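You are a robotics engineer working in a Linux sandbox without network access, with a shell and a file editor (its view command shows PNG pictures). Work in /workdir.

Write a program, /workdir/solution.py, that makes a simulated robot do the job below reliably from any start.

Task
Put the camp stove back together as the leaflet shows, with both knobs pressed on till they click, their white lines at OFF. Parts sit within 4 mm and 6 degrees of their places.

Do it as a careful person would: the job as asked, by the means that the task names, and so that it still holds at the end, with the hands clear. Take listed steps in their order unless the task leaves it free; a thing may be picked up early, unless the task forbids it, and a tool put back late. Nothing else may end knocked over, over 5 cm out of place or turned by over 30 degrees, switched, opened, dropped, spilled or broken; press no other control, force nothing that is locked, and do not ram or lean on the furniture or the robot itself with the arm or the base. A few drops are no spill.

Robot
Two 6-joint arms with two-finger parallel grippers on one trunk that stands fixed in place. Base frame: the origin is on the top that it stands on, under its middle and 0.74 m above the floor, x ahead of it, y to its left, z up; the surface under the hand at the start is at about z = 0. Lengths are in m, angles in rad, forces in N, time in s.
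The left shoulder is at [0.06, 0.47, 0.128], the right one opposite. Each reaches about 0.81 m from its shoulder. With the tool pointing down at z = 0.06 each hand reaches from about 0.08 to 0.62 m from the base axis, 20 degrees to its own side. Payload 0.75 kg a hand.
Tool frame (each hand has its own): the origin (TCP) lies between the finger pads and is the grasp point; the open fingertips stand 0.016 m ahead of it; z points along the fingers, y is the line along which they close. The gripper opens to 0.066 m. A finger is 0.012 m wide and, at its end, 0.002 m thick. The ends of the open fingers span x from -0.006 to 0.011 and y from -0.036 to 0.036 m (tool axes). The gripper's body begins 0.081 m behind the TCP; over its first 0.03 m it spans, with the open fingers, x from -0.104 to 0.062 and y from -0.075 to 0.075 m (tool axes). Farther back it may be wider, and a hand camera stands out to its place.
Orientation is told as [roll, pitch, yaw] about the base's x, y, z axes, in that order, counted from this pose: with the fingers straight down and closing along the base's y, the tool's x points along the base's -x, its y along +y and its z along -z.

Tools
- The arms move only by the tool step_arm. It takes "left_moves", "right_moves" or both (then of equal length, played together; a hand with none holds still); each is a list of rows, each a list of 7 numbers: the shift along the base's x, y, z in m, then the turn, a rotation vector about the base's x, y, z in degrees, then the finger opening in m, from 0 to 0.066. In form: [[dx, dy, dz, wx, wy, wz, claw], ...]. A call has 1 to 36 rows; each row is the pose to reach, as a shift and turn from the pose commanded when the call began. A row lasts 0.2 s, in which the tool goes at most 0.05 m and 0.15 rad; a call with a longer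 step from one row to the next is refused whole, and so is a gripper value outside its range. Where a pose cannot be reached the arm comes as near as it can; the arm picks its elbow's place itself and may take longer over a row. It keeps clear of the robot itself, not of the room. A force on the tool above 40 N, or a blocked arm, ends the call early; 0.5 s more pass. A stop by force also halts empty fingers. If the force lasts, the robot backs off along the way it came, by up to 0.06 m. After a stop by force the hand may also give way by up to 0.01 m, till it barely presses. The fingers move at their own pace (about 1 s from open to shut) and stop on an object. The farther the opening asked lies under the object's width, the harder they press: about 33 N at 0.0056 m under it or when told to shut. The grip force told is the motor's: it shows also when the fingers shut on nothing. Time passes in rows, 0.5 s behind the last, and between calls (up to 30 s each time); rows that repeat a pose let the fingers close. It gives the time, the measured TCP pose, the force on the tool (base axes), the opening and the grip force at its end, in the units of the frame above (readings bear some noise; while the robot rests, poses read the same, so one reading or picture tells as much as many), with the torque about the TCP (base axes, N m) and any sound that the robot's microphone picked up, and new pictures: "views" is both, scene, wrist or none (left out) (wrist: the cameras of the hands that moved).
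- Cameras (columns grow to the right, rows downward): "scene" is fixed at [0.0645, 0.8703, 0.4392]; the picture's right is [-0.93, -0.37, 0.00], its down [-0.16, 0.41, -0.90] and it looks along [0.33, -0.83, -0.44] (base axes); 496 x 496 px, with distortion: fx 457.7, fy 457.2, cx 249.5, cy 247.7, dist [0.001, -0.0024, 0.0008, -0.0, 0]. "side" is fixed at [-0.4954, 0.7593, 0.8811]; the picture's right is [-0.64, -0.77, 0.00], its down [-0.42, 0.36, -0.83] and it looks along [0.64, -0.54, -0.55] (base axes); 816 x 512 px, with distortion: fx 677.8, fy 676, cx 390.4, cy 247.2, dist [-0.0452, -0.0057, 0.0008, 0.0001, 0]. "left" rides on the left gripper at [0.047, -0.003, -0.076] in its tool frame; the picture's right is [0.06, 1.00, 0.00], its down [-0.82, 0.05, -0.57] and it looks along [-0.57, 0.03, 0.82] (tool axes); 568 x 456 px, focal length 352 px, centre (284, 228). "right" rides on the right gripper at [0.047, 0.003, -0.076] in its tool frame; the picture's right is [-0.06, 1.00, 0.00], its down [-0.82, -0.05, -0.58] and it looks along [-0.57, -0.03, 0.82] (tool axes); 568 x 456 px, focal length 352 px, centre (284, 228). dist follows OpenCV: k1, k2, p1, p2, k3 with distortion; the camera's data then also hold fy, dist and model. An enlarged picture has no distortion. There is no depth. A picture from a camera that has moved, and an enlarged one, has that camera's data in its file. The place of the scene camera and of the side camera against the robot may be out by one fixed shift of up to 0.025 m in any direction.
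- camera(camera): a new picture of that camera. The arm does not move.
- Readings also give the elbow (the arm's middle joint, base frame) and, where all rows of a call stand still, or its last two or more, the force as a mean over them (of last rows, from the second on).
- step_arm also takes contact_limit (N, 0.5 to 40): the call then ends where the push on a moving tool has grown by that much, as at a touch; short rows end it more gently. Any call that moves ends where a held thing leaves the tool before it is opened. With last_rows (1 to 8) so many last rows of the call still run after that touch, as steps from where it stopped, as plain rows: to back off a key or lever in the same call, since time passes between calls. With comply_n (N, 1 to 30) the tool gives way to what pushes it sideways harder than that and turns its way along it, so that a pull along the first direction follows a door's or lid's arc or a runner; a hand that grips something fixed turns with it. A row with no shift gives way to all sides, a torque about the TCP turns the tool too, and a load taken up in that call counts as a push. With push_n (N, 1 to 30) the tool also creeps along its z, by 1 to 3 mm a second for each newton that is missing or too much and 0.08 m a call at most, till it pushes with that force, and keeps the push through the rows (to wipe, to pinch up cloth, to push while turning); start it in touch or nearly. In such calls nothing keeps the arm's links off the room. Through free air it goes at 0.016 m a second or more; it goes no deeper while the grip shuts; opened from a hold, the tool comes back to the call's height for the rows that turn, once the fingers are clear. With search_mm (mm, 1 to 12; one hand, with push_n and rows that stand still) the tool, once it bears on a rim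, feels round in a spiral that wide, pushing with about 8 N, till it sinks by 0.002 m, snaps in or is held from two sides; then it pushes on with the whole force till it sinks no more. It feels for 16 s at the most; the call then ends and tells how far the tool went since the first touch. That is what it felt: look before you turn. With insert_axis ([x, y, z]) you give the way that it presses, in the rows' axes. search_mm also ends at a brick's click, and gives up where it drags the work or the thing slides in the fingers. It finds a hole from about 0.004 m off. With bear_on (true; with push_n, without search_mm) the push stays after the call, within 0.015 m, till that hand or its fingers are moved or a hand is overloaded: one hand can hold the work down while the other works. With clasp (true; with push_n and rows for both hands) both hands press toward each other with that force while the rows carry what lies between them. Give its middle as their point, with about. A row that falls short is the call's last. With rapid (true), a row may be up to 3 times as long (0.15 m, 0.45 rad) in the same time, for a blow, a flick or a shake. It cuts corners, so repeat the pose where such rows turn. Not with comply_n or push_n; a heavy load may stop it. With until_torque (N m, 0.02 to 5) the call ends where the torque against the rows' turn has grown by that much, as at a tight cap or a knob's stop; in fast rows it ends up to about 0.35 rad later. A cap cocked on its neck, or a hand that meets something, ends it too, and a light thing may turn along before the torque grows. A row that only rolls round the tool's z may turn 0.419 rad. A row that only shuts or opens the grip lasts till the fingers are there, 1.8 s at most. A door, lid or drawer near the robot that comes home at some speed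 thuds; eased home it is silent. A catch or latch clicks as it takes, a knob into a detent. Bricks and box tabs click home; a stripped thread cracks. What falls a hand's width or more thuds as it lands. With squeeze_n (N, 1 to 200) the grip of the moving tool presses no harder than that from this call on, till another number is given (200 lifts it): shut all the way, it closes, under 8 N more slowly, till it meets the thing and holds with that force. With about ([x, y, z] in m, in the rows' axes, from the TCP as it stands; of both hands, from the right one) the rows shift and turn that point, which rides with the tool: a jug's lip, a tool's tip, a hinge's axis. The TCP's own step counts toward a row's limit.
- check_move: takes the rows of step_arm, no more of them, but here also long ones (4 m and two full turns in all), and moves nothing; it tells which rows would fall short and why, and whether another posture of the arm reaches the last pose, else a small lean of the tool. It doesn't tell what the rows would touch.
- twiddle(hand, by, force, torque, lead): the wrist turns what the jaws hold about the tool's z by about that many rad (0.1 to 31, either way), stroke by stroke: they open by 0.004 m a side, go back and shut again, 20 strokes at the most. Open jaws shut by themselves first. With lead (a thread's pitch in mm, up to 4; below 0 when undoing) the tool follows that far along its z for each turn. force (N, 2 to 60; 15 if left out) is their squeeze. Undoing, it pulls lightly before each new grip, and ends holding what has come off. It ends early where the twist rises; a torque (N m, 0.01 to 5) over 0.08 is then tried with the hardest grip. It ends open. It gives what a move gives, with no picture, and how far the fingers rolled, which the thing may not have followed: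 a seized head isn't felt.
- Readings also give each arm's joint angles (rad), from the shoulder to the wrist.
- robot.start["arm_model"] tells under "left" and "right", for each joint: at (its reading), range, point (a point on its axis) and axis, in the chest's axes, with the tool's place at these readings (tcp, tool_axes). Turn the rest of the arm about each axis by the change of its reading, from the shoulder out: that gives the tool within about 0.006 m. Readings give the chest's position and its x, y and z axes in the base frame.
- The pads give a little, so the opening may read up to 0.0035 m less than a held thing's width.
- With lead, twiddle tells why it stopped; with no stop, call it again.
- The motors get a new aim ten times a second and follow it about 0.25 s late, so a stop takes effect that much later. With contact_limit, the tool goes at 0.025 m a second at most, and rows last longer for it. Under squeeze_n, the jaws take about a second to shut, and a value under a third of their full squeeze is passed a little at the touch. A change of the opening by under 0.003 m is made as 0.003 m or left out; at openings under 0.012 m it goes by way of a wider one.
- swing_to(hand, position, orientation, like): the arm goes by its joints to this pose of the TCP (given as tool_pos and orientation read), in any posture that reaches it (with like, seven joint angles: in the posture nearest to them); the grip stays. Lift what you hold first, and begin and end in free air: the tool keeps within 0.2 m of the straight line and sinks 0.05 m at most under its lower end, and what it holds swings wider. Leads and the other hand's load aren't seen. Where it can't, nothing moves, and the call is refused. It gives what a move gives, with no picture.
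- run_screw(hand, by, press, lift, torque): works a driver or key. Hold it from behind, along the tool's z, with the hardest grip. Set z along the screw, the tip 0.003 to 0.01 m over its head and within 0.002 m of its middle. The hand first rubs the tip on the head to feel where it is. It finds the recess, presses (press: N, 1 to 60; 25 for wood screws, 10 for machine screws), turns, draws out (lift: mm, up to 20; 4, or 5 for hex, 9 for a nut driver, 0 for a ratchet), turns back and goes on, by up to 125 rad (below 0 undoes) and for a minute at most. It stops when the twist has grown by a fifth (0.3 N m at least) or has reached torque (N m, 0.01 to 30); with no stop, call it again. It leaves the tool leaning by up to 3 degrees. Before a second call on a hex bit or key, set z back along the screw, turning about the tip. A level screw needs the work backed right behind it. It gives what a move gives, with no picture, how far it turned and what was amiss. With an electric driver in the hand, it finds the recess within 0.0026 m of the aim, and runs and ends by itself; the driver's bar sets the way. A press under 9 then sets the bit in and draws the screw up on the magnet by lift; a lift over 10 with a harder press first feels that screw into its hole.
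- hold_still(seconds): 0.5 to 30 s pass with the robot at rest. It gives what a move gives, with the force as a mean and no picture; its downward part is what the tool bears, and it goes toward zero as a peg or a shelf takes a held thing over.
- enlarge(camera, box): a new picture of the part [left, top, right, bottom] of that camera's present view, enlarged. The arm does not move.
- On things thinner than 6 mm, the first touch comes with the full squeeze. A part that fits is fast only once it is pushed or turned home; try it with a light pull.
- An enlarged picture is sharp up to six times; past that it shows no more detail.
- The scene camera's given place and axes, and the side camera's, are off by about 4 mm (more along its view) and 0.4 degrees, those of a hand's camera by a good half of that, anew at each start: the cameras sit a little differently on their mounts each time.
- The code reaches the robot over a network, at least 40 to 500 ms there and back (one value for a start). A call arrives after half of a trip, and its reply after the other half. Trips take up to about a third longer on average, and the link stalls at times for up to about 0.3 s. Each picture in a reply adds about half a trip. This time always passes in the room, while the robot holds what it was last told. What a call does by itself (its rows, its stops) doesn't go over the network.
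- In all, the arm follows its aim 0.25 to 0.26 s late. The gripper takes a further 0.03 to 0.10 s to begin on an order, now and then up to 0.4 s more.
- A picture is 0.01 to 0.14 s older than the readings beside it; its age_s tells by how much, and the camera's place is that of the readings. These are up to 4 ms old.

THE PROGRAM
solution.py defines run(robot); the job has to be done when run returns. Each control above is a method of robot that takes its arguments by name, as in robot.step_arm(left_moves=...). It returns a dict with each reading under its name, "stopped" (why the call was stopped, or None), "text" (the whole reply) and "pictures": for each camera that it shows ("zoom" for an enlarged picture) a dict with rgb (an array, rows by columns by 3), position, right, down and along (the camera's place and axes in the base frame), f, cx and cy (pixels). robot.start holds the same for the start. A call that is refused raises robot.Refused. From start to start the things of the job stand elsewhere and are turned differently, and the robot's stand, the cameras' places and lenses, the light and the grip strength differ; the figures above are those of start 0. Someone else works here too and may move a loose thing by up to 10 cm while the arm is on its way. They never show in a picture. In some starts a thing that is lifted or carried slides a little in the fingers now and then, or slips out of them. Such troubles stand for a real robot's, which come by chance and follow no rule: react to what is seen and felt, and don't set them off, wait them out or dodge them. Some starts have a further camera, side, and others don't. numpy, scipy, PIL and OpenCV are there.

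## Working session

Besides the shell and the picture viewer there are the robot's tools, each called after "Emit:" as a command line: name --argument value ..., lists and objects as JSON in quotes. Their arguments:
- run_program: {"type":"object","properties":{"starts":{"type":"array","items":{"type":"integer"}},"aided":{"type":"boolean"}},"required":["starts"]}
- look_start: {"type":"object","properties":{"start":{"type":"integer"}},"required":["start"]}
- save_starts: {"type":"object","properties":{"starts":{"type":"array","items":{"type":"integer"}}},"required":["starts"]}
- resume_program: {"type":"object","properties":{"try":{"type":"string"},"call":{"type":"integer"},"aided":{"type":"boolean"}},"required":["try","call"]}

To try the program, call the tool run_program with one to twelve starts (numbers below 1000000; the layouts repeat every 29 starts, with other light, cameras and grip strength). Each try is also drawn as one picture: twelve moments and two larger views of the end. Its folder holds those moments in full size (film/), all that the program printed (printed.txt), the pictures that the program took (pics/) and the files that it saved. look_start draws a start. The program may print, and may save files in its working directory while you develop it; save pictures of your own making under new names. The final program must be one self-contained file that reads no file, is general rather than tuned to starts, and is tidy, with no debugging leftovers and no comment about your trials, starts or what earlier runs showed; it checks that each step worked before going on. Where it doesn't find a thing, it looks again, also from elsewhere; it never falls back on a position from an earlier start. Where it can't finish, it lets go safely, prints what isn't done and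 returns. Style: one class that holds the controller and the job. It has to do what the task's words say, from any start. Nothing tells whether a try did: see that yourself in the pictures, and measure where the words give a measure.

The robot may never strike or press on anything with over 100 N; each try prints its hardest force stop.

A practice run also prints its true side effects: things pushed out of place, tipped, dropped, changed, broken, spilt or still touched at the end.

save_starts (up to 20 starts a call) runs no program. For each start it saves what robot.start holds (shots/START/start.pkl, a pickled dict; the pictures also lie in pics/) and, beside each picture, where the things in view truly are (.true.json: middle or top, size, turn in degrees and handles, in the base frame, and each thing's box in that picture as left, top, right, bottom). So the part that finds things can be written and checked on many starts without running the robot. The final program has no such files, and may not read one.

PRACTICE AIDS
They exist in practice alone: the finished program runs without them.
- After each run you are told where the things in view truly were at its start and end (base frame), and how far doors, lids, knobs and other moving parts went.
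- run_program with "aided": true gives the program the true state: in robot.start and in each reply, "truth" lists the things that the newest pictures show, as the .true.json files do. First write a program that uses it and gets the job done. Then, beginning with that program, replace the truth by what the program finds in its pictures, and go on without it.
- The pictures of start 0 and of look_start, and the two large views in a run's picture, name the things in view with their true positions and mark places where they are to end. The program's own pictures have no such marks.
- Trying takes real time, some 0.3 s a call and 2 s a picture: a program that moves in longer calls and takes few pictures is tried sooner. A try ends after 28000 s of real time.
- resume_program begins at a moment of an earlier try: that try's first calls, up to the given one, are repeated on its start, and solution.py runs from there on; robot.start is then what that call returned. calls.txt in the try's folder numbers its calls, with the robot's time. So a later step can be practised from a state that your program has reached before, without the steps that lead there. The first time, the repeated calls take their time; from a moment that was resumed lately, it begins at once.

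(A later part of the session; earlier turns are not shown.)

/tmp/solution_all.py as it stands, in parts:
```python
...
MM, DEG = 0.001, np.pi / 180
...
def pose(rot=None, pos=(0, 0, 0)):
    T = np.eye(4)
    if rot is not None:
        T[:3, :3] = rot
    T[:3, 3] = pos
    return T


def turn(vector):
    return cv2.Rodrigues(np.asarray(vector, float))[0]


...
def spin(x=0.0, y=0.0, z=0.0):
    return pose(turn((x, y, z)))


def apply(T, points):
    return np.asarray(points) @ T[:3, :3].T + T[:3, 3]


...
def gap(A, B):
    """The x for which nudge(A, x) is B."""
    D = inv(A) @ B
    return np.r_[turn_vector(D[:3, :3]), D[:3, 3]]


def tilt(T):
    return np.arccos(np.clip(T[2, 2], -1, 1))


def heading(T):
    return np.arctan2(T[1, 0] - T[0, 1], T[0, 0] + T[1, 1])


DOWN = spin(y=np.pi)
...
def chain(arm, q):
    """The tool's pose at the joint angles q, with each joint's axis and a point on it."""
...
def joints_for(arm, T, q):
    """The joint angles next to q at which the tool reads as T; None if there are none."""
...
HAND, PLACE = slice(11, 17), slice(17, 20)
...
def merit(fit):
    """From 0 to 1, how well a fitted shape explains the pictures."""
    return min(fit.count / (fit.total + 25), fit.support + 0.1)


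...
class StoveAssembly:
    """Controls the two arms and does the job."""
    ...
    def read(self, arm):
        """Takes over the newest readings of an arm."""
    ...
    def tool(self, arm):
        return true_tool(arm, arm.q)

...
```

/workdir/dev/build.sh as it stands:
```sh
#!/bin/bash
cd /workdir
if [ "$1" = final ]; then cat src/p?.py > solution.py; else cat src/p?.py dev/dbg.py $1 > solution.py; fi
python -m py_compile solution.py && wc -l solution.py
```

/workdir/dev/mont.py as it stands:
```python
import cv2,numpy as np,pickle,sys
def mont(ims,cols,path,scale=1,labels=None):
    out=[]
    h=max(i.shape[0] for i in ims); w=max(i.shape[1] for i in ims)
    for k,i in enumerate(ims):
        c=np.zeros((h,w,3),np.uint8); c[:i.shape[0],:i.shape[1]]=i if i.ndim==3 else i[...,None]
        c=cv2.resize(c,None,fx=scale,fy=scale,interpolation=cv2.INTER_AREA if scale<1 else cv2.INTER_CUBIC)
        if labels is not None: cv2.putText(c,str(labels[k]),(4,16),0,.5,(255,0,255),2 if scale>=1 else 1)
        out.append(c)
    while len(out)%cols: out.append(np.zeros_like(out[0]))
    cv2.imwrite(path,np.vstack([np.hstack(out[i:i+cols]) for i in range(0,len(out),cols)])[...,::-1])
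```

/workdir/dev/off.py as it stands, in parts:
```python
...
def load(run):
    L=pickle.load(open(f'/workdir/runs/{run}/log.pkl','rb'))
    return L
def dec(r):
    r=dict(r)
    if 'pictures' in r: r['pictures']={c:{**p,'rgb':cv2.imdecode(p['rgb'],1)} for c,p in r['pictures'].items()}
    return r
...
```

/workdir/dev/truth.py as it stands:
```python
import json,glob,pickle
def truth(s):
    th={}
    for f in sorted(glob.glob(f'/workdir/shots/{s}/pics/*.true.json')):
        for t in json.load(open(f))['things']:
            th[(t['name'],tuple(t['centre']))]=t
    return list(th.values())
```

View /workdir/start0/pics/000_side.png

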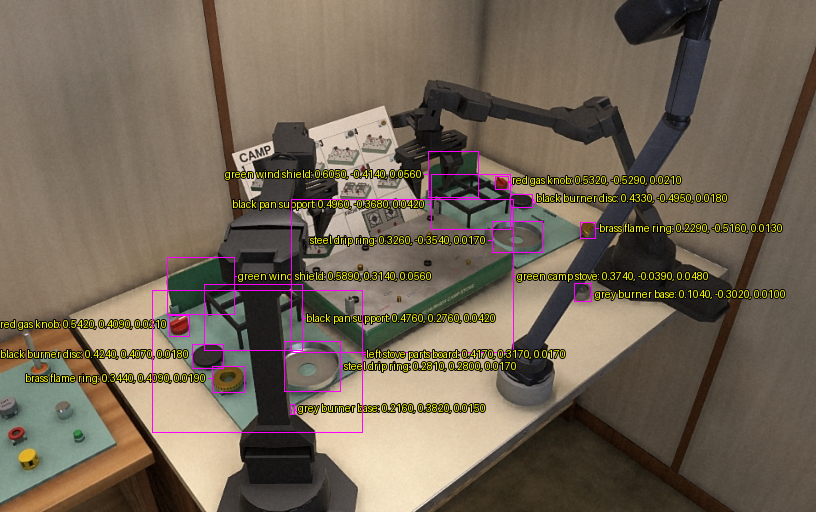

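```bash
cd /workdir && ls runs runs/009_start4 runs/009_start4/film | head -80; python - <<'E'
import pickle
L=pickle.load(open('/workdir/runs/009_start4/log.pkl','rb'))
print(L[0][2].keys())
print(L[0][2]['arm_model'])
for i in (30,31,32):
    n,k,r=L[i]
    print(n,k)
    print(r['text'])
E
```

```text
runs:
002_start1
004_start0
005_start0
006_start0
006_start1
007_start0
008_start13
008_start15
008_start18
008_start2
008_start22
008_start25
008_start28
008_start4
008_start5
008_start6
008_start7
008_start9
009_start0
009_start2
009_start4
009_start7

runs/009_start4:
calls.txt
film
film.png
log.pkl
pics
printed.txt
solution.py

runs/009_start4/film:
00_0s.png
01_25s.png
02_43s.png
03_67s.png
04_91s.png
05_111s.png
06_141s.png
07_166s.png
08_207s.png
09_258s.png
10_302s.png
11_373s.png
dict_keys(['stopped', 'text', 'time_s', 'left_tool_pos', 'left_orientation', 'left_contact_force', 'left_moment', 'left_gripper_width', 'left_gripper_force', 'left_joint angles', 'left_elbow', 'right_tool_pos', 'right_orientation', 'right_contact_force', 'right_moment', 'right_gripper_width', 'right_gripper_force', 'right_joint angles', 'right_elbow', 'chest position', 'chest axes', 'pictures', 'arm_model'])
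{'left': {'at': [0.6908, 0.05725, 0.0, 1.45752, -0.0014, 1.63607, 0.68975], 'range': [[-3.05433, 3.05433], [-1.81514, 1.22173], [0.0, 0.0], [0.03491, 3.10669], [-3.05433, 3.05433], [-1.8326, 2.19911], [-3.05433, 3.05433]], 'point': [[0.06, 0.47, -0.048], [0.06, 0.47, 0.0], [0.06, 0.47, 0.0], [0.119, 0.4212, 0.2961], [0.2729, 0.294, 0.3074], [0.3499, 0.2304, 0.313], [0.3493, 0.2311, 0.2082]], 'axis': [[0.0, 0.0, -1.0], [0.6371, 0.7708, 0.0], [0.0, 0.0, 0.0], [0.6371, 0.7708, 0.0], [-0.7696, 0.6361, -0.0561], [0.6371, 0.7708, 0.0014], [0.0061, -0.0069, 1.0]], 'slides': [False, False, False, False, False, False, False], 'tcp': [0.3488, 0.2317, 0.1132], 'tool_axes': [[-1.0, 0.0002, 0.0053], [0.0002, 1.0, 0.0069], [-0.0053, 0.0069, -1.0]]}, 'right': {'at': [0.9533, 0.59481, 0.0, 0.6552, 0.00035, 1.90799, 0.9512], 'range': [[-3.05433, 3.05433], [-1.81514, 1.22173], [0.0, 0.0], [0.03491, 3.10669], [-3.05433, 3.05433], [-1.8326, 2.19911], [-3.05433, 3.05433]], 'point': [[0.06, -0.47, -0.048], [0.06, -0.47, 0.0], [0.06, -0.47, 0.0], [0.1859, -0.2927, 0.2152], [0.2958, -0.138, 0.2782], [0.3507, -0.0606, 0.3098], [0.3497, -0.062, 0.205]], 'axis': [[0.0, 0.0, 1.0], [-0.8153, 0.579, 0.0], [0.0, 0.0, 0.0], [-0.8153, 0.579, 0.0], [0.5495, 0.7737, 0.3153], [-0.8154, 0.5789, 0.0003], [-0.0097, -0.0131, -0.9999]], 'slides': [False, False, False, False, False, False, False], 'tcp': [0.3489, -0.0632, 0.11], 'tool_axes': [[-1.0, -0.0012, 0.0089], [-0.0014, 0.9999, -0.0131], [-0.0089, -0.0131, -0.9999]]}}
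step_arm {'right_moves': [[-0.009940384566269223, 0.00880154483178508, -0.0005276776718108611, -2.8134486135612558, 0.12678847064612148, 2.948746081932692, 0.02], [-0.022547684141396296, 0.026740138633400135, -0.0011105080348022267, -6.760891006491292, -1.9202134390405339, 8.360851342692344, 0.02], [-0.03688709398284279, 0.043040032097457215, -0.001581401438921326, -10.495600024160476, -4.158485593182245, 13.864377530886767, 0.02], [-0.051058566216965307, 0.05866981916334768, -0.002033683278837045, -13.794184793650196, -7.101597229089613, 19.34912568128638, 0.02], [-0.065282432011457, 0.07401998495280132, -0.002471919135103001, -16.564972643615324, -10.687625035213912, 24.80747497546065, 0.02], [-0.07989135654595336, 0.08937888828869611, -0.0028993231406235775, -18.723151541724842, -14.844852350125706, 30.23219498961324, 0.02], [-0.08746928328370909, 0.09711487077170744, -0.00310804177521401, -19.547927950115742, -17.11292916566061, 32.929713013938425, 0.02]], 'views': 'none'}
time_s: 55.9
left_tool_pos: [0.3691, 0.3489, 0.2048]
left_orientation: [0.0, -0.014, -0.318]
left_contact_force: [6.2, -3.6, 1.5]
left_moment: [0.02, -0.14, 0.01]
left_gripper_width: 0.066
left_gripper_force: 0.1
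left_joint angles: [0.374, -0.096, 0.0, 1.759, -0.002, 1.464, 0.056]
left_elbow: [0.0881, 0.459, 0.432]
right_tool_pos: [0.2511, -0.2589, 0.0874]
right_orientation: [-0.237, 0.014, 1.089]
right_contact_force: [4.3, 6.5, 0.8]
right_moment: [-0.18, 0.14, -0.09]
right_gripper_width: 0.0203
right_gripper_force: 0.2
right_joint angles: [1.002, -0.127, 0.0, 2.229, -0.276, 1.051, 0.049]
right_elbow: [0.0709, -0.453, 0.433]
right joints allow a turn about the tool's z of: [2.967, -2.967]
chest position: [-0.0001, 0.0, 0.128]
chest axes: [[1.0, 0.0, 0.0], [0.0, 1.0, 0.0], [0.0, 0.0, 1.0]]
step_arm {'right_moves': [[0.0029196363055758456, -0.0038136793719134587, -0.026737251694924524, -1.778237681770539, 1.0594044870385089, -0.30519408006468174, 0.02], [0.005181383290096597, -0.005177695772421942, -0.044450680147989335, -1.9937343555482172, 1.122749218389006, -0.233059966466303, 0.02], [0.005181383290096597, -0.005177695772421942, -0.044450680147989335, -1.9937343555482172, 1.122749218389006, -0.233059966466303, 0.02]], 'views': 'wrist'}
time_s: 57.2
left_tool_pos: [0.3689, 0.3491, 0.2049]
left_orientation: [0.0, -0.014, -0.318]
left_contact_force: [7.2, -3.3, 0.0]
left_moment: [-0.01, -0.13, 0.01]
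left_gripper_width: 0.066
left_gripper_force: 0.0
left_joint angles: [0.374, -0.096, 0.0, 1.761, -0.002, 1.464, 0.056]
left_elbow: [0.0881, 0.459, 0.432]
right_tool_pos: [0.2556, -0.2619, 0.0499]
right_orientation: [-0.244, 0.031, 1.096]
right_contact_force: [-0.4, 1.3, 4.1]
right_moment: [-0.2, 0.17, -0.11]
right_gripper_width: 0.0203
right_gripper_force: 0.1
right_joint angles: [0.988, -0.04, 0.0, 2.283, -0.309, 0.929, 0.077]
right_elbow: [0.0861, -0.431, 0.43]
right joints allow a turn about the tool's z of: [2.967, -3.142]
chest position: [-0.0001, 0.0, 0.128]
chest axes: [[1.0, 0.0, 0.0], [0.0, 1.0, 0.0], [0.0, 0.0, 1.0]]
step_arm {'right_moves': [[0.00017081217097048018, 0.004169744001824072, 0.010724640773216831, 1.7768915280304398, -1.2741555954989559, 1.5179298055923733, 0.02]], 'views': 'none'}
time_s: 58.2
left_tool_pos: [0.3688, 0.3492, 0.2049]
left_orientation: [0.0, -0.014, -0.318]
left_contact_force: [5.0, -2.8, 0.6]
left_moment: [0.05, -0.1, 0.06]
left_gripper_width: 0.066
left_gripper_force: 0.0
left_joint angles: [0.374, -0.098, 0.0, 1.761, -0.002, 1.464, 0.056]
left_elbow: [0.0881, 0.459, 0.432]
right_tool_pos: [0.2563, -0.2609, 0.053]
right_orientation: [-0.244, 0.019, 1.114]
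right_contact_force: [5.2, 7.3, -0.1]
right_moment: [-0.15, 0.14, -0.09]
right_gripper_width: 0.0203
right_gripper_force: 0.1
right_joint angles: [0.988, -0.054, 0.0, 2.285, -0.311, 0.922, 0.061]
right_elbow: [0.0842, -0.4339, 0.4311]
right joints allow a turn about the tool's z of: [2.967, -3.142]
chest position: [-0.0001, 0.0, 0.128]
chest axes: [[1.0, 0.0, 0.0], [0.0, 1.0, 0.0], [0.0, 0.0, 1.0]]
```

```bash
mkdir -p /workdir/dev/t && cd /workdir && cat > dev/t/cmd.py <<'E'
exec(open('/workdir/dev/off.py').read())
np.set_printoptions(precision=1)
def series(run,name):
    L=load(run); S=StoveAssembly(Rec(start=dec(L[0][2]))); arm=[a for a in S.arms if a.name==name][0]
    C=chain(arm,arm.q)[0]; qc=arm.q.copy(); out=[]
    for i,(n,k,r) in enumerate(L[1:],1):
        if n!='step_arm' or 'refused' in r: continue
        S.reply=r; S.read(arm)
        rows=k.get(name+'_moves'); path=[]
        if rows:
            for row in rows:
                T=pose(turn(np.array(row[3:6])*DEG)@C[:3,:3],C[:3,3]+row[:3]); q=joints_for(arm,T,qc)
                if q is not None: qc=q
                path.append(qc)
            C=T
        flag=''
        if r['stopped'] or any('out of reach' in key for key in r) or 'push_n' in k or 'now the measured' in r['text']:
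            flag='RESET' ; C=chain(arm,arm.q)[0]; qc=arm.q.copy()
        out.append(Rec(i=i,path=path,qc=qc,q=arm.q,flag=flag,t=r['time_s'],w=r[name+'_gripper_width'],f=r[name+'_contact_force'],C=C,T=chain(arm,arm.q)[0],text=r['text'],k=k))
    return arm,out
if __name__=='__main__':
    arm,out=series(sys.argv[1],sys.argv[2]); A,B=int(sys.argv[3]),int(sys.argv[4])
    for a,b in zip(out,out[1:]):
        if A<=b.i<=B and b.path: print('%3d n%2d'%(b.i,len(b.path)),'dcmd',' '.join('%7.1f'%v for v in (b.qc-a.qc)*1000),'| dq',' '.join('%7.1f'%v for v in (b.q-a.q)*1000),'| q-cmd',' '.join('%6.1f'%v for v in (b.q-b.qc)*1000),b.flag)
E
python dev/t/cmd.py 009_start4 right 0 110
```

```text
  2 n 9 dcmd   -85.6   340.7  -356.8   -83.9   225.5  -908.6 | dq   -86.4   321.1  -351.1   -67.7   232.3  -906.0 | q-cmd   -7.8   -4.1  -11.2   26.4   22.8    1.6 
  3 n 6 dcmd   161.9  -436.4   611.4    62.9  -483.7   443.5 | dq   152.4  -418.4   604.1    59.4  -484.0   417.5 | q-cmd  -17.3   13.8  -18.6   23.0   22.5  -24.4 
  4 n 7 dcmd   238.5   -20.6  -126.2     9.4   682.3   -32.6 | dq   243.0   -20.9  -121.7     1.6   676.8   -11.6 | q-cmd  -12.9   13.5  -14.0   15.2   17.0   -3.4 
  5 n 8 dcmd  -670.9    -2.2   -34.0     3.9   -34.8    22.3 | dq  -671.6     1.0   -38.8     5.2   -23.7    19.3 | q-cmd  -13.5   16.7  -18.8   16.4   28.1   -6.4 
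  6 n 7 dcmd  -549.4   -15.3    48.0   -12.4    33.1   -20.6 | dq  -547.7   -15.4    35.5   -12.6    24.6   -20.1 | q-cmd  -11.8   16.6  -31.3   16.3   19.6   -6.0 
  7 n 7 dcmd    -6.4   506.3  -634.7    15.7   -84.8    16.3 | dq    -2.7   489.3  -622.2    16.5   -77.4    19.1 | q-cmd   -8.1   -0.5  -18.7   17.1   27.1   -3.2 
  8 n 5 dcmd   261.7   -48.8    48.3    12.8  -121.8   200.5 | dq   255.9   -19.2    42.2    15.1  -129.7   195.6 | q-cmd  -13.9   29.2  -24.8   19.4   19.2   -8.1 
 29 n 8 dcmd   -35.3  -401.3  1093.0   232.0  -788.0  -573.1 | dq   -41.3  -413.9  1098.7   226.6  -767.8  -583.2 | q-cmd  -16.4    3.0  -10.0   13.9   34.6  -17.3 
 30 n 7 dcmd   745.9   -58.1    92.6  -519.0   -45.3   421.7 | dq   739.7   -74.1    94.4  -493.5   -57.4   394.3 | q-cmd  -22.6  -13.0   -8.1   39.4   22.5  -44.6 
 31 n 3 dcmd   -24.0   116.7    47.3   -31.3  -122.4    31.6 | dq   -13.3    87.7    53.5   -34.8  -123.2    29.3 | q-cmd  -11.9  -42.0   -2.0   35.9   21.7  -47.0 
 32 n 1 dcmd     8.8   -40.5     3.9    -4.3    -5.6   -14.0 | dq    -1.1   -13.1     2.3     0.5    -5.8   -18.6 | q-cmd  -21.9  -14.7   -3.6   40.7   21.4  -51.6 
 33 n 1 dcmd     2.9    37.9    -1.0    -1.8    13.4    22.4 | dq     6.3     7.3     2.1    -7.4     8.0    27.6 | q-cmd  -18.5  -45.3   -0.5   35.1   15.9  -46.4 
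 34 n 1 dcmd    -9.5   -35.0   -18.3    12.5   -18.8   -22.5 | dq    -6.2    -0.3    -7.2    13.3   -11.5   -24.1 | q-cmd  -15.2  -10.6   10.7   35.8   23.2  -48.0 
 35 n 1 dcmd     9.9    -1.0    23.4   -18.8    16.1    20.3 | dq     4.8    -4.3     7.6   -15.0     5.5    12.9 | q-cmd  -20.3  -13.8   -5.1   39.6   12.6  -55.4 
 36 n 2 dcmd   -23.7    85.6    19.9   -15.8   -84.5    14.4 | dq   -11.1    54.5    26.2   -19.6   -72.7    27.3 | q-cmd   -7.7  -44.9    1.3   35.8   24.4  -42.5 
 37 n 1 dcmd    -6.0   -35.0   -20.5    16.0    -4.0   -26.1 | dq   -11.2    -4.6    -6.8    19.5    -4.8   -32.9 | q-cmd  -12.9  -14.6   14.9   39.3   23.5  -49.3 
 38 n 1 dcmd    11.6    35.8    19.9   -21.8    14.1    25.5 | dq     5.7     5.5     3.7   -20.7     6.8    20.2 | q-cmd  -18.8  -44.8   -1.3   40.4   16.3  -54.5 
 39 n 1 dcmd    -7.0   -35.7   -17.5    16.1   -16.7   -12.3 | dq    -0.3    -6.7    -2.3    12.9    -5.8    -7.6 | q-cmd  -12.1  -15.9   13.9   37.2   27.1  -49.8 
 40 n 1 dcmd    -3.1    35.9    18.5     1.3     0.4    -1.0 | dq    -3.1     9.3     1.3     4.7    -1.3    -0.9 | q-cmd  -12.1  -42.5   -3.2   40.6   25.5  -49.8 
 41 n 1 dcmd     0.0     0.0     0.0     0.0     0.0     0.0 | dq     0.3    -0.0     3.3    -0.5     0.8     0.4 | q-cmd  -11.8  -42.5    0.1   40.2   26.3  -49.3 
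 42 n 3 dcmd     9.3  -117.3   -61.0    23.8   128.8   -48.5 | dq     3.4   -85.5   -49.7    17.7   116.4   -37.9 | q-cmd  -17.6  -10.8   11.3   34.1   13.9  -38.7 
 43 n13 dcmd    61.7   676.0 -1118.3    64.1   510.1   -17.8 | dq    70.1   665.5 -1125.3    53.2   504.5     2.1 | q-cmd   -9.2  -21.3    4.4   23.3    8.3  -18.8 
 44 n 3 dcmd   -80.9    36.8   -81.8   192.3    73.5  -111.4 | dq   -76.6    38.2   -63.7   187.7    64.3   -96.1 | q-cmd   -4.9  -19.9   22.6   18.6   -1.0   -3.6 
 45 n 1 dcmd   -21.0   -63.9    78.9    50.7   -83.3   -34.8 | dq   -20.7   -12.8    46.1    48.4   -60.2   -33.7 | q-cmd   -4.5   31.1  -10.2   16.3   22.1   -2.5 
 46 n 1 dcmd    -0.6   -17.5    12.8     2.4   -10.4    -3.6 | dq    -3.4   -23.7    23.1     8.5   -21.8   -13.2 | q-cmd   -7.4   25.0    0.1   22.4   10.7  -12.1 
 47 n 1 dcmd     9.4    38.1   -27.9   -16.5    22.9    18.8 | dq     4.4    -0.7    -4.3   -12.1    11.0    14.7 | q-cmd  -12.4  -13.8   23.7   26.8   -1.2  -16.2 
 48 n 1 dcmd     1.0     7.2    -5.7     0.0    -0.1    -0.0 | dq     0.9     3.2    -9.0     0.1     3.8    -1.2 | q-cmd  -12.5  -17.8   20.4   26.9    2.6  -17.4 
 49 n 4 dcmd    -9.1    12.6    55.5    16.7   -58.0   -13.9 | dq    -0.9    13.3    34.8     4.7   -45.7    -0.7 | q-cmd   -4.2  -17.0   -0.4   15.0   15.0   -4.2 
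 50 n 1 dcmd     1.3    -0.3    -0.5    -0.8     0.3     3.5 | dq    -0.1    -0.7    12.1     2.0   -11.2    -0.3 | q-cmd   -5.5  -17.4   12.1   17.8    3.4   -8.0 
 51 n 2 dcmd    -1.2   -51.6  -107.6    -0.6   120.5     8.4 | dq    -1.7   -12.1  -104.7     1.8   121.0    -1.1 | q-cmd   -6.0   22.1   15.1   20.2    3.9  -17.5 
 52 n 3 dcmd     0.0    -1.9  -130.1    -0.1   132.0    -0.5 | dq    -1.9     2.4  -141.1     3.1   138.9     2.1 | q-cmd   -7.9   26.5    4.1   23.4   10.7  -14.9 
 53 n12 dcmd  -547.2  -687.6   856.9   -28.8  -178.8   128.5 | dq  -553.0  -703.8   834.6   -28.3  -166.2   119.9 | q-cmd  -13.7   10.3  -18.1   24.0   23.3  -23.5 
 74 n 8 dcmd    85.6  -398.5   645.9   -63.6  -324.3   207.3 | dq   101.0  -396.3   652.6   -85.3  -339.7   228.1 | q-cmd    0.0    0.0    0.0    0.0    0.0    0.0 RESET
 75 n 1 dcmd     0.0     0.0     0.0     0.0     0.0     0.0 | dq     0.4     1.0    -3.1     0.1     2.2     0.1 | q-cmd    0.4    1.0   -3.1    0.1    2.2    0.1 
 76 n 3 dcmd    -0.0   -70.8  -243.1    13.1   293.9   -31.9 | dq    -0.2    -2.9  -241.0     5.7   283.9   -23.5 | q-cmd    0.3   68.8   -1.0   -7.2   -7.8    8.6 
 77 n 4 dcmd  -111.4   459.7  -391.6    94.3    31.2  -215.8 | dq  -105.9   391.2  -393.5    91.3    40.1  -210.0 | q-cmd    5.7    0.3   -2.9  -10.3    1.0   14.3 
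 98 n 6 dcmd  -304.6    48.4   386.1   -26.7  -401.8   141.5 | dq  -299.0    32.8   385.8   -25.5  -396.9   135.2 | q-cmd    5.7   -8.8  -15.8   -3.1   10.0    3.9 
 99 n 3 dcmd    -4.0    72.1    54.5    25.9  -125.3  -112.3 | dq    -2.9    71.3    59.1    20.2  -130.4   -96.7 | q-cmd    6.9   -9.6  -11.2   -8.8    4.8   19.5 
100 n 1 dcmd     7.3     6.9   -30.5   -18.2    26.6    70.5 | dq     1.6     6.1   -14.1   -14.2    17.7    63.3 | q-cmd    1.2  -10.4    5.2   -4.7   -4.1   12.3 
101 n 1 dcmd     3.9     1.6    18.5    -0.1     0.1     0.0 | dq     2.6     3.3     1.6     1.2     4.0    -3.2 | q-cmd   -0.1   -8.7  -11.7   -3.5   -0.1    9.0 
102 n 1 dcmd   -10.5   -34.6    -0.1    16.4   -16.5   -11.3 | dq    -1.0    -6.6     1.9    11.2    -3.4    -2.2 | q-cmd    9.4   19.3   -9.7   -8.8   13.0   18.1 
103 n 1 dcmd    -6.0    37.7   -17.5    -0.1    -0.0     0.2 | dq    -8.9     9.2    -2.7     1.9    -8.7    -2.8 | q-cmd    6.5   -9.2    5.0   -6.7    4.3   15.1 
104 n 2 dcmd    12.7    36.8    45.9   -16.2   -62.6    15.0 | dq     6.6    31.6    31.1   -10.6   -57.7     8.2 | q-cmd    0.4  -14.4   -9.8   -1.1    9.2    8.3 
105 n 1 dcmd     1.0     8.0   -24.7     0.1    -0.1     0.0 | dq     5.3    10.4    -8.6    -4.8    -1.1     8.3 | q-cmd    4.7  -11.9    6.3   -6.0    8.2   16.6 
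106 n 1 dcmd     0.0     0.0     0.0     0.0     0.0     0.0 | dq    -0.3     0.8    -1.1    -0.8    -3.7    -0.7 | q-cmd    4.4  -11.1    5.2   -6.8    4.5   15.9 
107 n 3 dcmd   -12.7  -103.4   -39.7    17.9   118.2   -21.5 | dq    -7.5   -71.0   -44.3    17.0   115.4   -23.3 | q-cmd    9.7   21.2    0.6   -7.6    1.8   14.1 
108 n20 dcmd     8.1    13.3   -12.6    -5.0    23.6     9.8 | dq    -1.6    -7.9   -13.3     2.6    21.8    -4.4 | q-cmd    0.0    0.0    0.0    0.0    0.0    0.0 RESET
109 n 1 dcmd     0.0     0.0     0.0     0.0     0.0     0.0 | dq     0.1     0.0     0.7     2.1    -2.0    -2.0 | q-cmd    0.1    0.0    0.7    2.1   -2.0   -2.0 
110 n 5 dcmd     0.0  -158.4  -312.0    -4.1   450.3     7.0 | dq     0.6  -138.5  -304.5    -4.0   444.0     7.2 | q-cmd    0.7   19.8    8.3    2.3   -8.2   -1.8 
```

```bash
cd /workdir && cat > dev/dbg.py <<'E'

# ======== development only ========
import pickle as _pk, time as _tm, traceback as _tb
np.set_printoptions(suppress=True, linewidth=200, precision=1)
_out = []
_print = print
def _say(*a): _out.append(' '.join(map(str, a)))
def print(*a): _say('PRINT', *a); _print(*a)
def _g(x): return 'rot%s pos%s' % (np.round(x[:3] / DEG, 1), np.round(x[3:] / MM, 1))
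class _Logged:
    def __init__(s, robot):
        s._r, s.start, s.Refused, s.log = robot, robot.start, robot.Refused, []
        s._add('start', {}, robot.start)
    def _add(s, name, k, r):
        r = dict(r)
        if 'pictures' in r:
            r['pictures'] = {c: {**p, 'rgb': cv2.imencode('.png', p['rgb'], [cv2.IMWRITE_PNG_COMPRESSION, 1])[1]} for c, p in r['pictures'].items()}
        s.log.append((name, k, r))
    def __getattr__(s, name):
        def call(**k):
            try: r = getattr(s._r, name)(**k)
            except s.Refused as e:
                s.log.append((name, k, {'refused': str(e)})); _say('REFUSED', name, e); raise
            s._add(name, k, r)
            odd = {a: b for a, b in r.items() if a not in s.start and not any(w in a for w in ('allow a turn', 'mean', 'hardest press', 'stops so far'))}
            if name != 'check_move' and (odd or r.get('stopped')): _say('   #%d' % (len(s.log) - 1), name, r.get('stopped'), odd)
            return r
        return call
def _trace(name, show):
    f = getattr(StoveAssembly, name, None)
    if f is None: return
    def g(self, *a, **k):
        try: r = f(self, *a, **k)
        except Setback as e:
            _say('#%d' % (len(self.robot.log) - 1), name, 'SETBACK', e); raise
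        try: text = show(self, r, *a, **k)
        except Exception as e: text = 'trace failed %r' % e
        if text: _say('#%d t%.0f' % (len(self.robot.log) - 1, self.reply['time_s']), name, text)
        return r
    setattr(StoveAssembly, name, g)
_fits = []
_fs = fit_shape
def fit_shape(*a, **k):
    f = _fs(*a, **k); _fits.append(f); del _fits[:-12]; return f
def _p(T): return '%s tilt %.0f head %.0f' % (np.round(T[:3, 3] / MM, 1), tilt(T) / DEG, heading(T) / DEG)
StoveAssembly.note = lambda s, t, x, *a: _say('#%d' % (len(s.robot.log) - 1), t, _g(x), *[round(float(b), 2) for b in a])
_trace('find_stove', lambda s, r, arm, pic: '%s %s %s' % (arm.name, r, arm.state[PLACE] * 1000))
_trace('search', lambda s, r, arm, part, *a, **k: '%s %s %s' % (arm.name, part.name, r and _p(r.T)))
_trace('refit', lambda s, r, arm, item, pic: '%s %s m%.2f %s' % (item.part.name, r, merit(_fits[-1]), _p(item.T)))
_trace('plan', lambda s, r, arm, item: '%s %s lean %.0f pick %.0f place %.0f' % (arm.name, item.part.name, tilt(r.hold @ DOWN) / DEG, heading(item.T @ spin(z=r.pick) @ r.hold @ DOWN) / DEG, heading(spin(z=r.place) @ r.hold @ DOWN) / DEG))
_trace('measure_held', lambda s, r, arm, pic: '%s m%.2f w%.1f %s' % (r, merit(_fits[-1]), arm.width / MM, _g(gap(DOWN, arm.held.T))))
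_trace('sight_stove', lambda s, r, arm, pic: '' if r else '%s no: sup %.2f n %.0f/%d' % (arm.name, _fits[-1].support, _fits[-1].count, _fits[-1].total))
_trace('settle', lambda s, r, arm, goal, point, *a, **k: '%s' % ((apply(s.tool(arm), point) - apply(goal, point)) / MM))
def _job(robot): StoveAssembly(robot).run()
def run(robot):
    robot = _Logged(robot)
    try: _job(robot)
    except Exception: _print(_tb.format_exc()); _say(_tb.format_exc())
    finally:
        _pk.dump(robot.log, open('log.pkl', 'wb')); open('trace.txt', 'w').write('\n'.join(_out) + '\n')
E
cat > dev/t/exp1.py <<'E'
def _job(robot):
    S = StoveAssembly(robot)
    def go(*rows, **k):
        return robot.step_arm(right_moves=[[*r, 0.066] for r in rows], views='none', **k)
    Z = [0]*6
    go(*[np.array([0.04, -0.06, -0.06, 0, 0, 40]) * (i / 6) for i in range(1, 7)])
    for _ in range(4): go(Z)
    for axis, step, n in ((3, 0.1, 20), (5, 0.1, 16), (4, 0.1, 20), (1, 0.0004, 20), (0, 0.0004, 20)):
        for s in (1, -1):
            for _ in range(n):
                r = list(Z); r[axis] = s * step; go(r)
    for d in ([0, 0, -0.02, 0, 0, 0], [0.02, 0, 0, 0, 0, 0], [0, 0, 0, 0, 0, 8], [0, 0, 0, 3, 0, 0], [0, -0.02, 0, 0, 0, 0]):
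        for s in (1, -1):
            go([s * v for v in d])
            for _ in range(3): go(Z)
        for s in (1, -1):
            go(*[[s * v for v in d]] * 4)
            for _ in range(2): go(Z)
E
sed -i 's/return robot.step_arm(right_moves=\[\[\*r, 0.066\]/return robot.step_arm(right_moves=[[*map(float, r), 0.066]/' dev/t/exp1.py; dev/build.sh dev/t/exp1.py
```

```text
1205 solution.py
```

Emit:
run_program --starts '[0]'

```text
start 0: the program ran to its end; ended at 219 s after 267 calls; force stops 0; side effects: none; picture: runs/010_start0/film.png
truly, at the start (base frame, m): steel drip ring middle [0.281, 0.28, 0.017], turned 89.0 degrees; grey burner base middle [0.216, 0.382, 0.015], turned -101.0 degrees; brass flame ring middle [0.344, 0.409, 0.019], turned -91.0 degrees; black burner disc middle [0.424, 0.407, 0.018], turned -91.0 degrees; black pan support middle [0.476, 0.276, 0.042], turned -91.0 degrees; green wind shield middle [0.589, 0.314, 0.056], turned -1.0 degrees; steel drip ring middle [0.326, -0.354, 0.017], turned -93.0 degrees; grey burner base middle [0.104, -0.302, 0.01], turned -42.0 degrees; brass flame ring middle [0.229, -0.516, 0.013], turned 29.0 degrees; black burner disc middle [0.433, -0.495, 0.018], turned -93.0 degrees; black pan support middle [0.496, -0.368, 0.042], turned -93.0 degrees; green wind shield middle [0.605, -0.414, 0.056], turned -3.0 degrees; red gas knob middle [0.542, 0.409, 0.021], turned -177.0 degrees; red gas knob middle [0.532, -0.529, 0.021], turned -106.0 degrees; green camp stove middle [0.374, -0.039, 0.048], turned -90.0 degrees; left stove parts board middle [0.417, 0.317, 0.017], turned -91.0 degrees
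truly, at the end (base frame, m): steel drip ring middle [0.281, 0.28, 0.017], turned 89.0 degrees; grey burner base middle [0.216, 0.382, 0.015], turned -101.0 degrees; brass flame ring middle [0.344, 0.409, 0.019], turned -91.0 degrees; black burner disc middle [0.424, 0.407, 0.018], turned -91.0 degrees; black pan support middle [0.476, 0.276, 0.042], turned -91.0 degrees; green wind shield middle [0.589, 0.314, 0.056], turned -1.0 degrees; steel drip ring middle [0.326, -0.354, 0.017], turned -93.0 degrees; grey burner base middle [0.104, -0.302, 0.01], turned -42.0 degrees; brass flame ring middle [0.229, -0.516, 0.013], turned 29.0 degrees; black burner disc middle [0.433, -0.495, 0.018], turned -93.0 degrees; black pan support middle [0.496, -0.368, 0.042], turned -93.0 degrees; green wind shield middle [0.605, -0.414, 0.056], turned -3.0 degrees; red gas knob middle [0.542, 0.409, 0.021], turned -177.0 degrees; red gas knob middle [0.532, -0.529, 0.021], turned -106.0 degrees; green camp stove middle [0.374, -0.039, 0.048], turned -90.0 degrees; left stove parts board middle [0.417, 0.317, 0.017], turned -91.0 degrees
```

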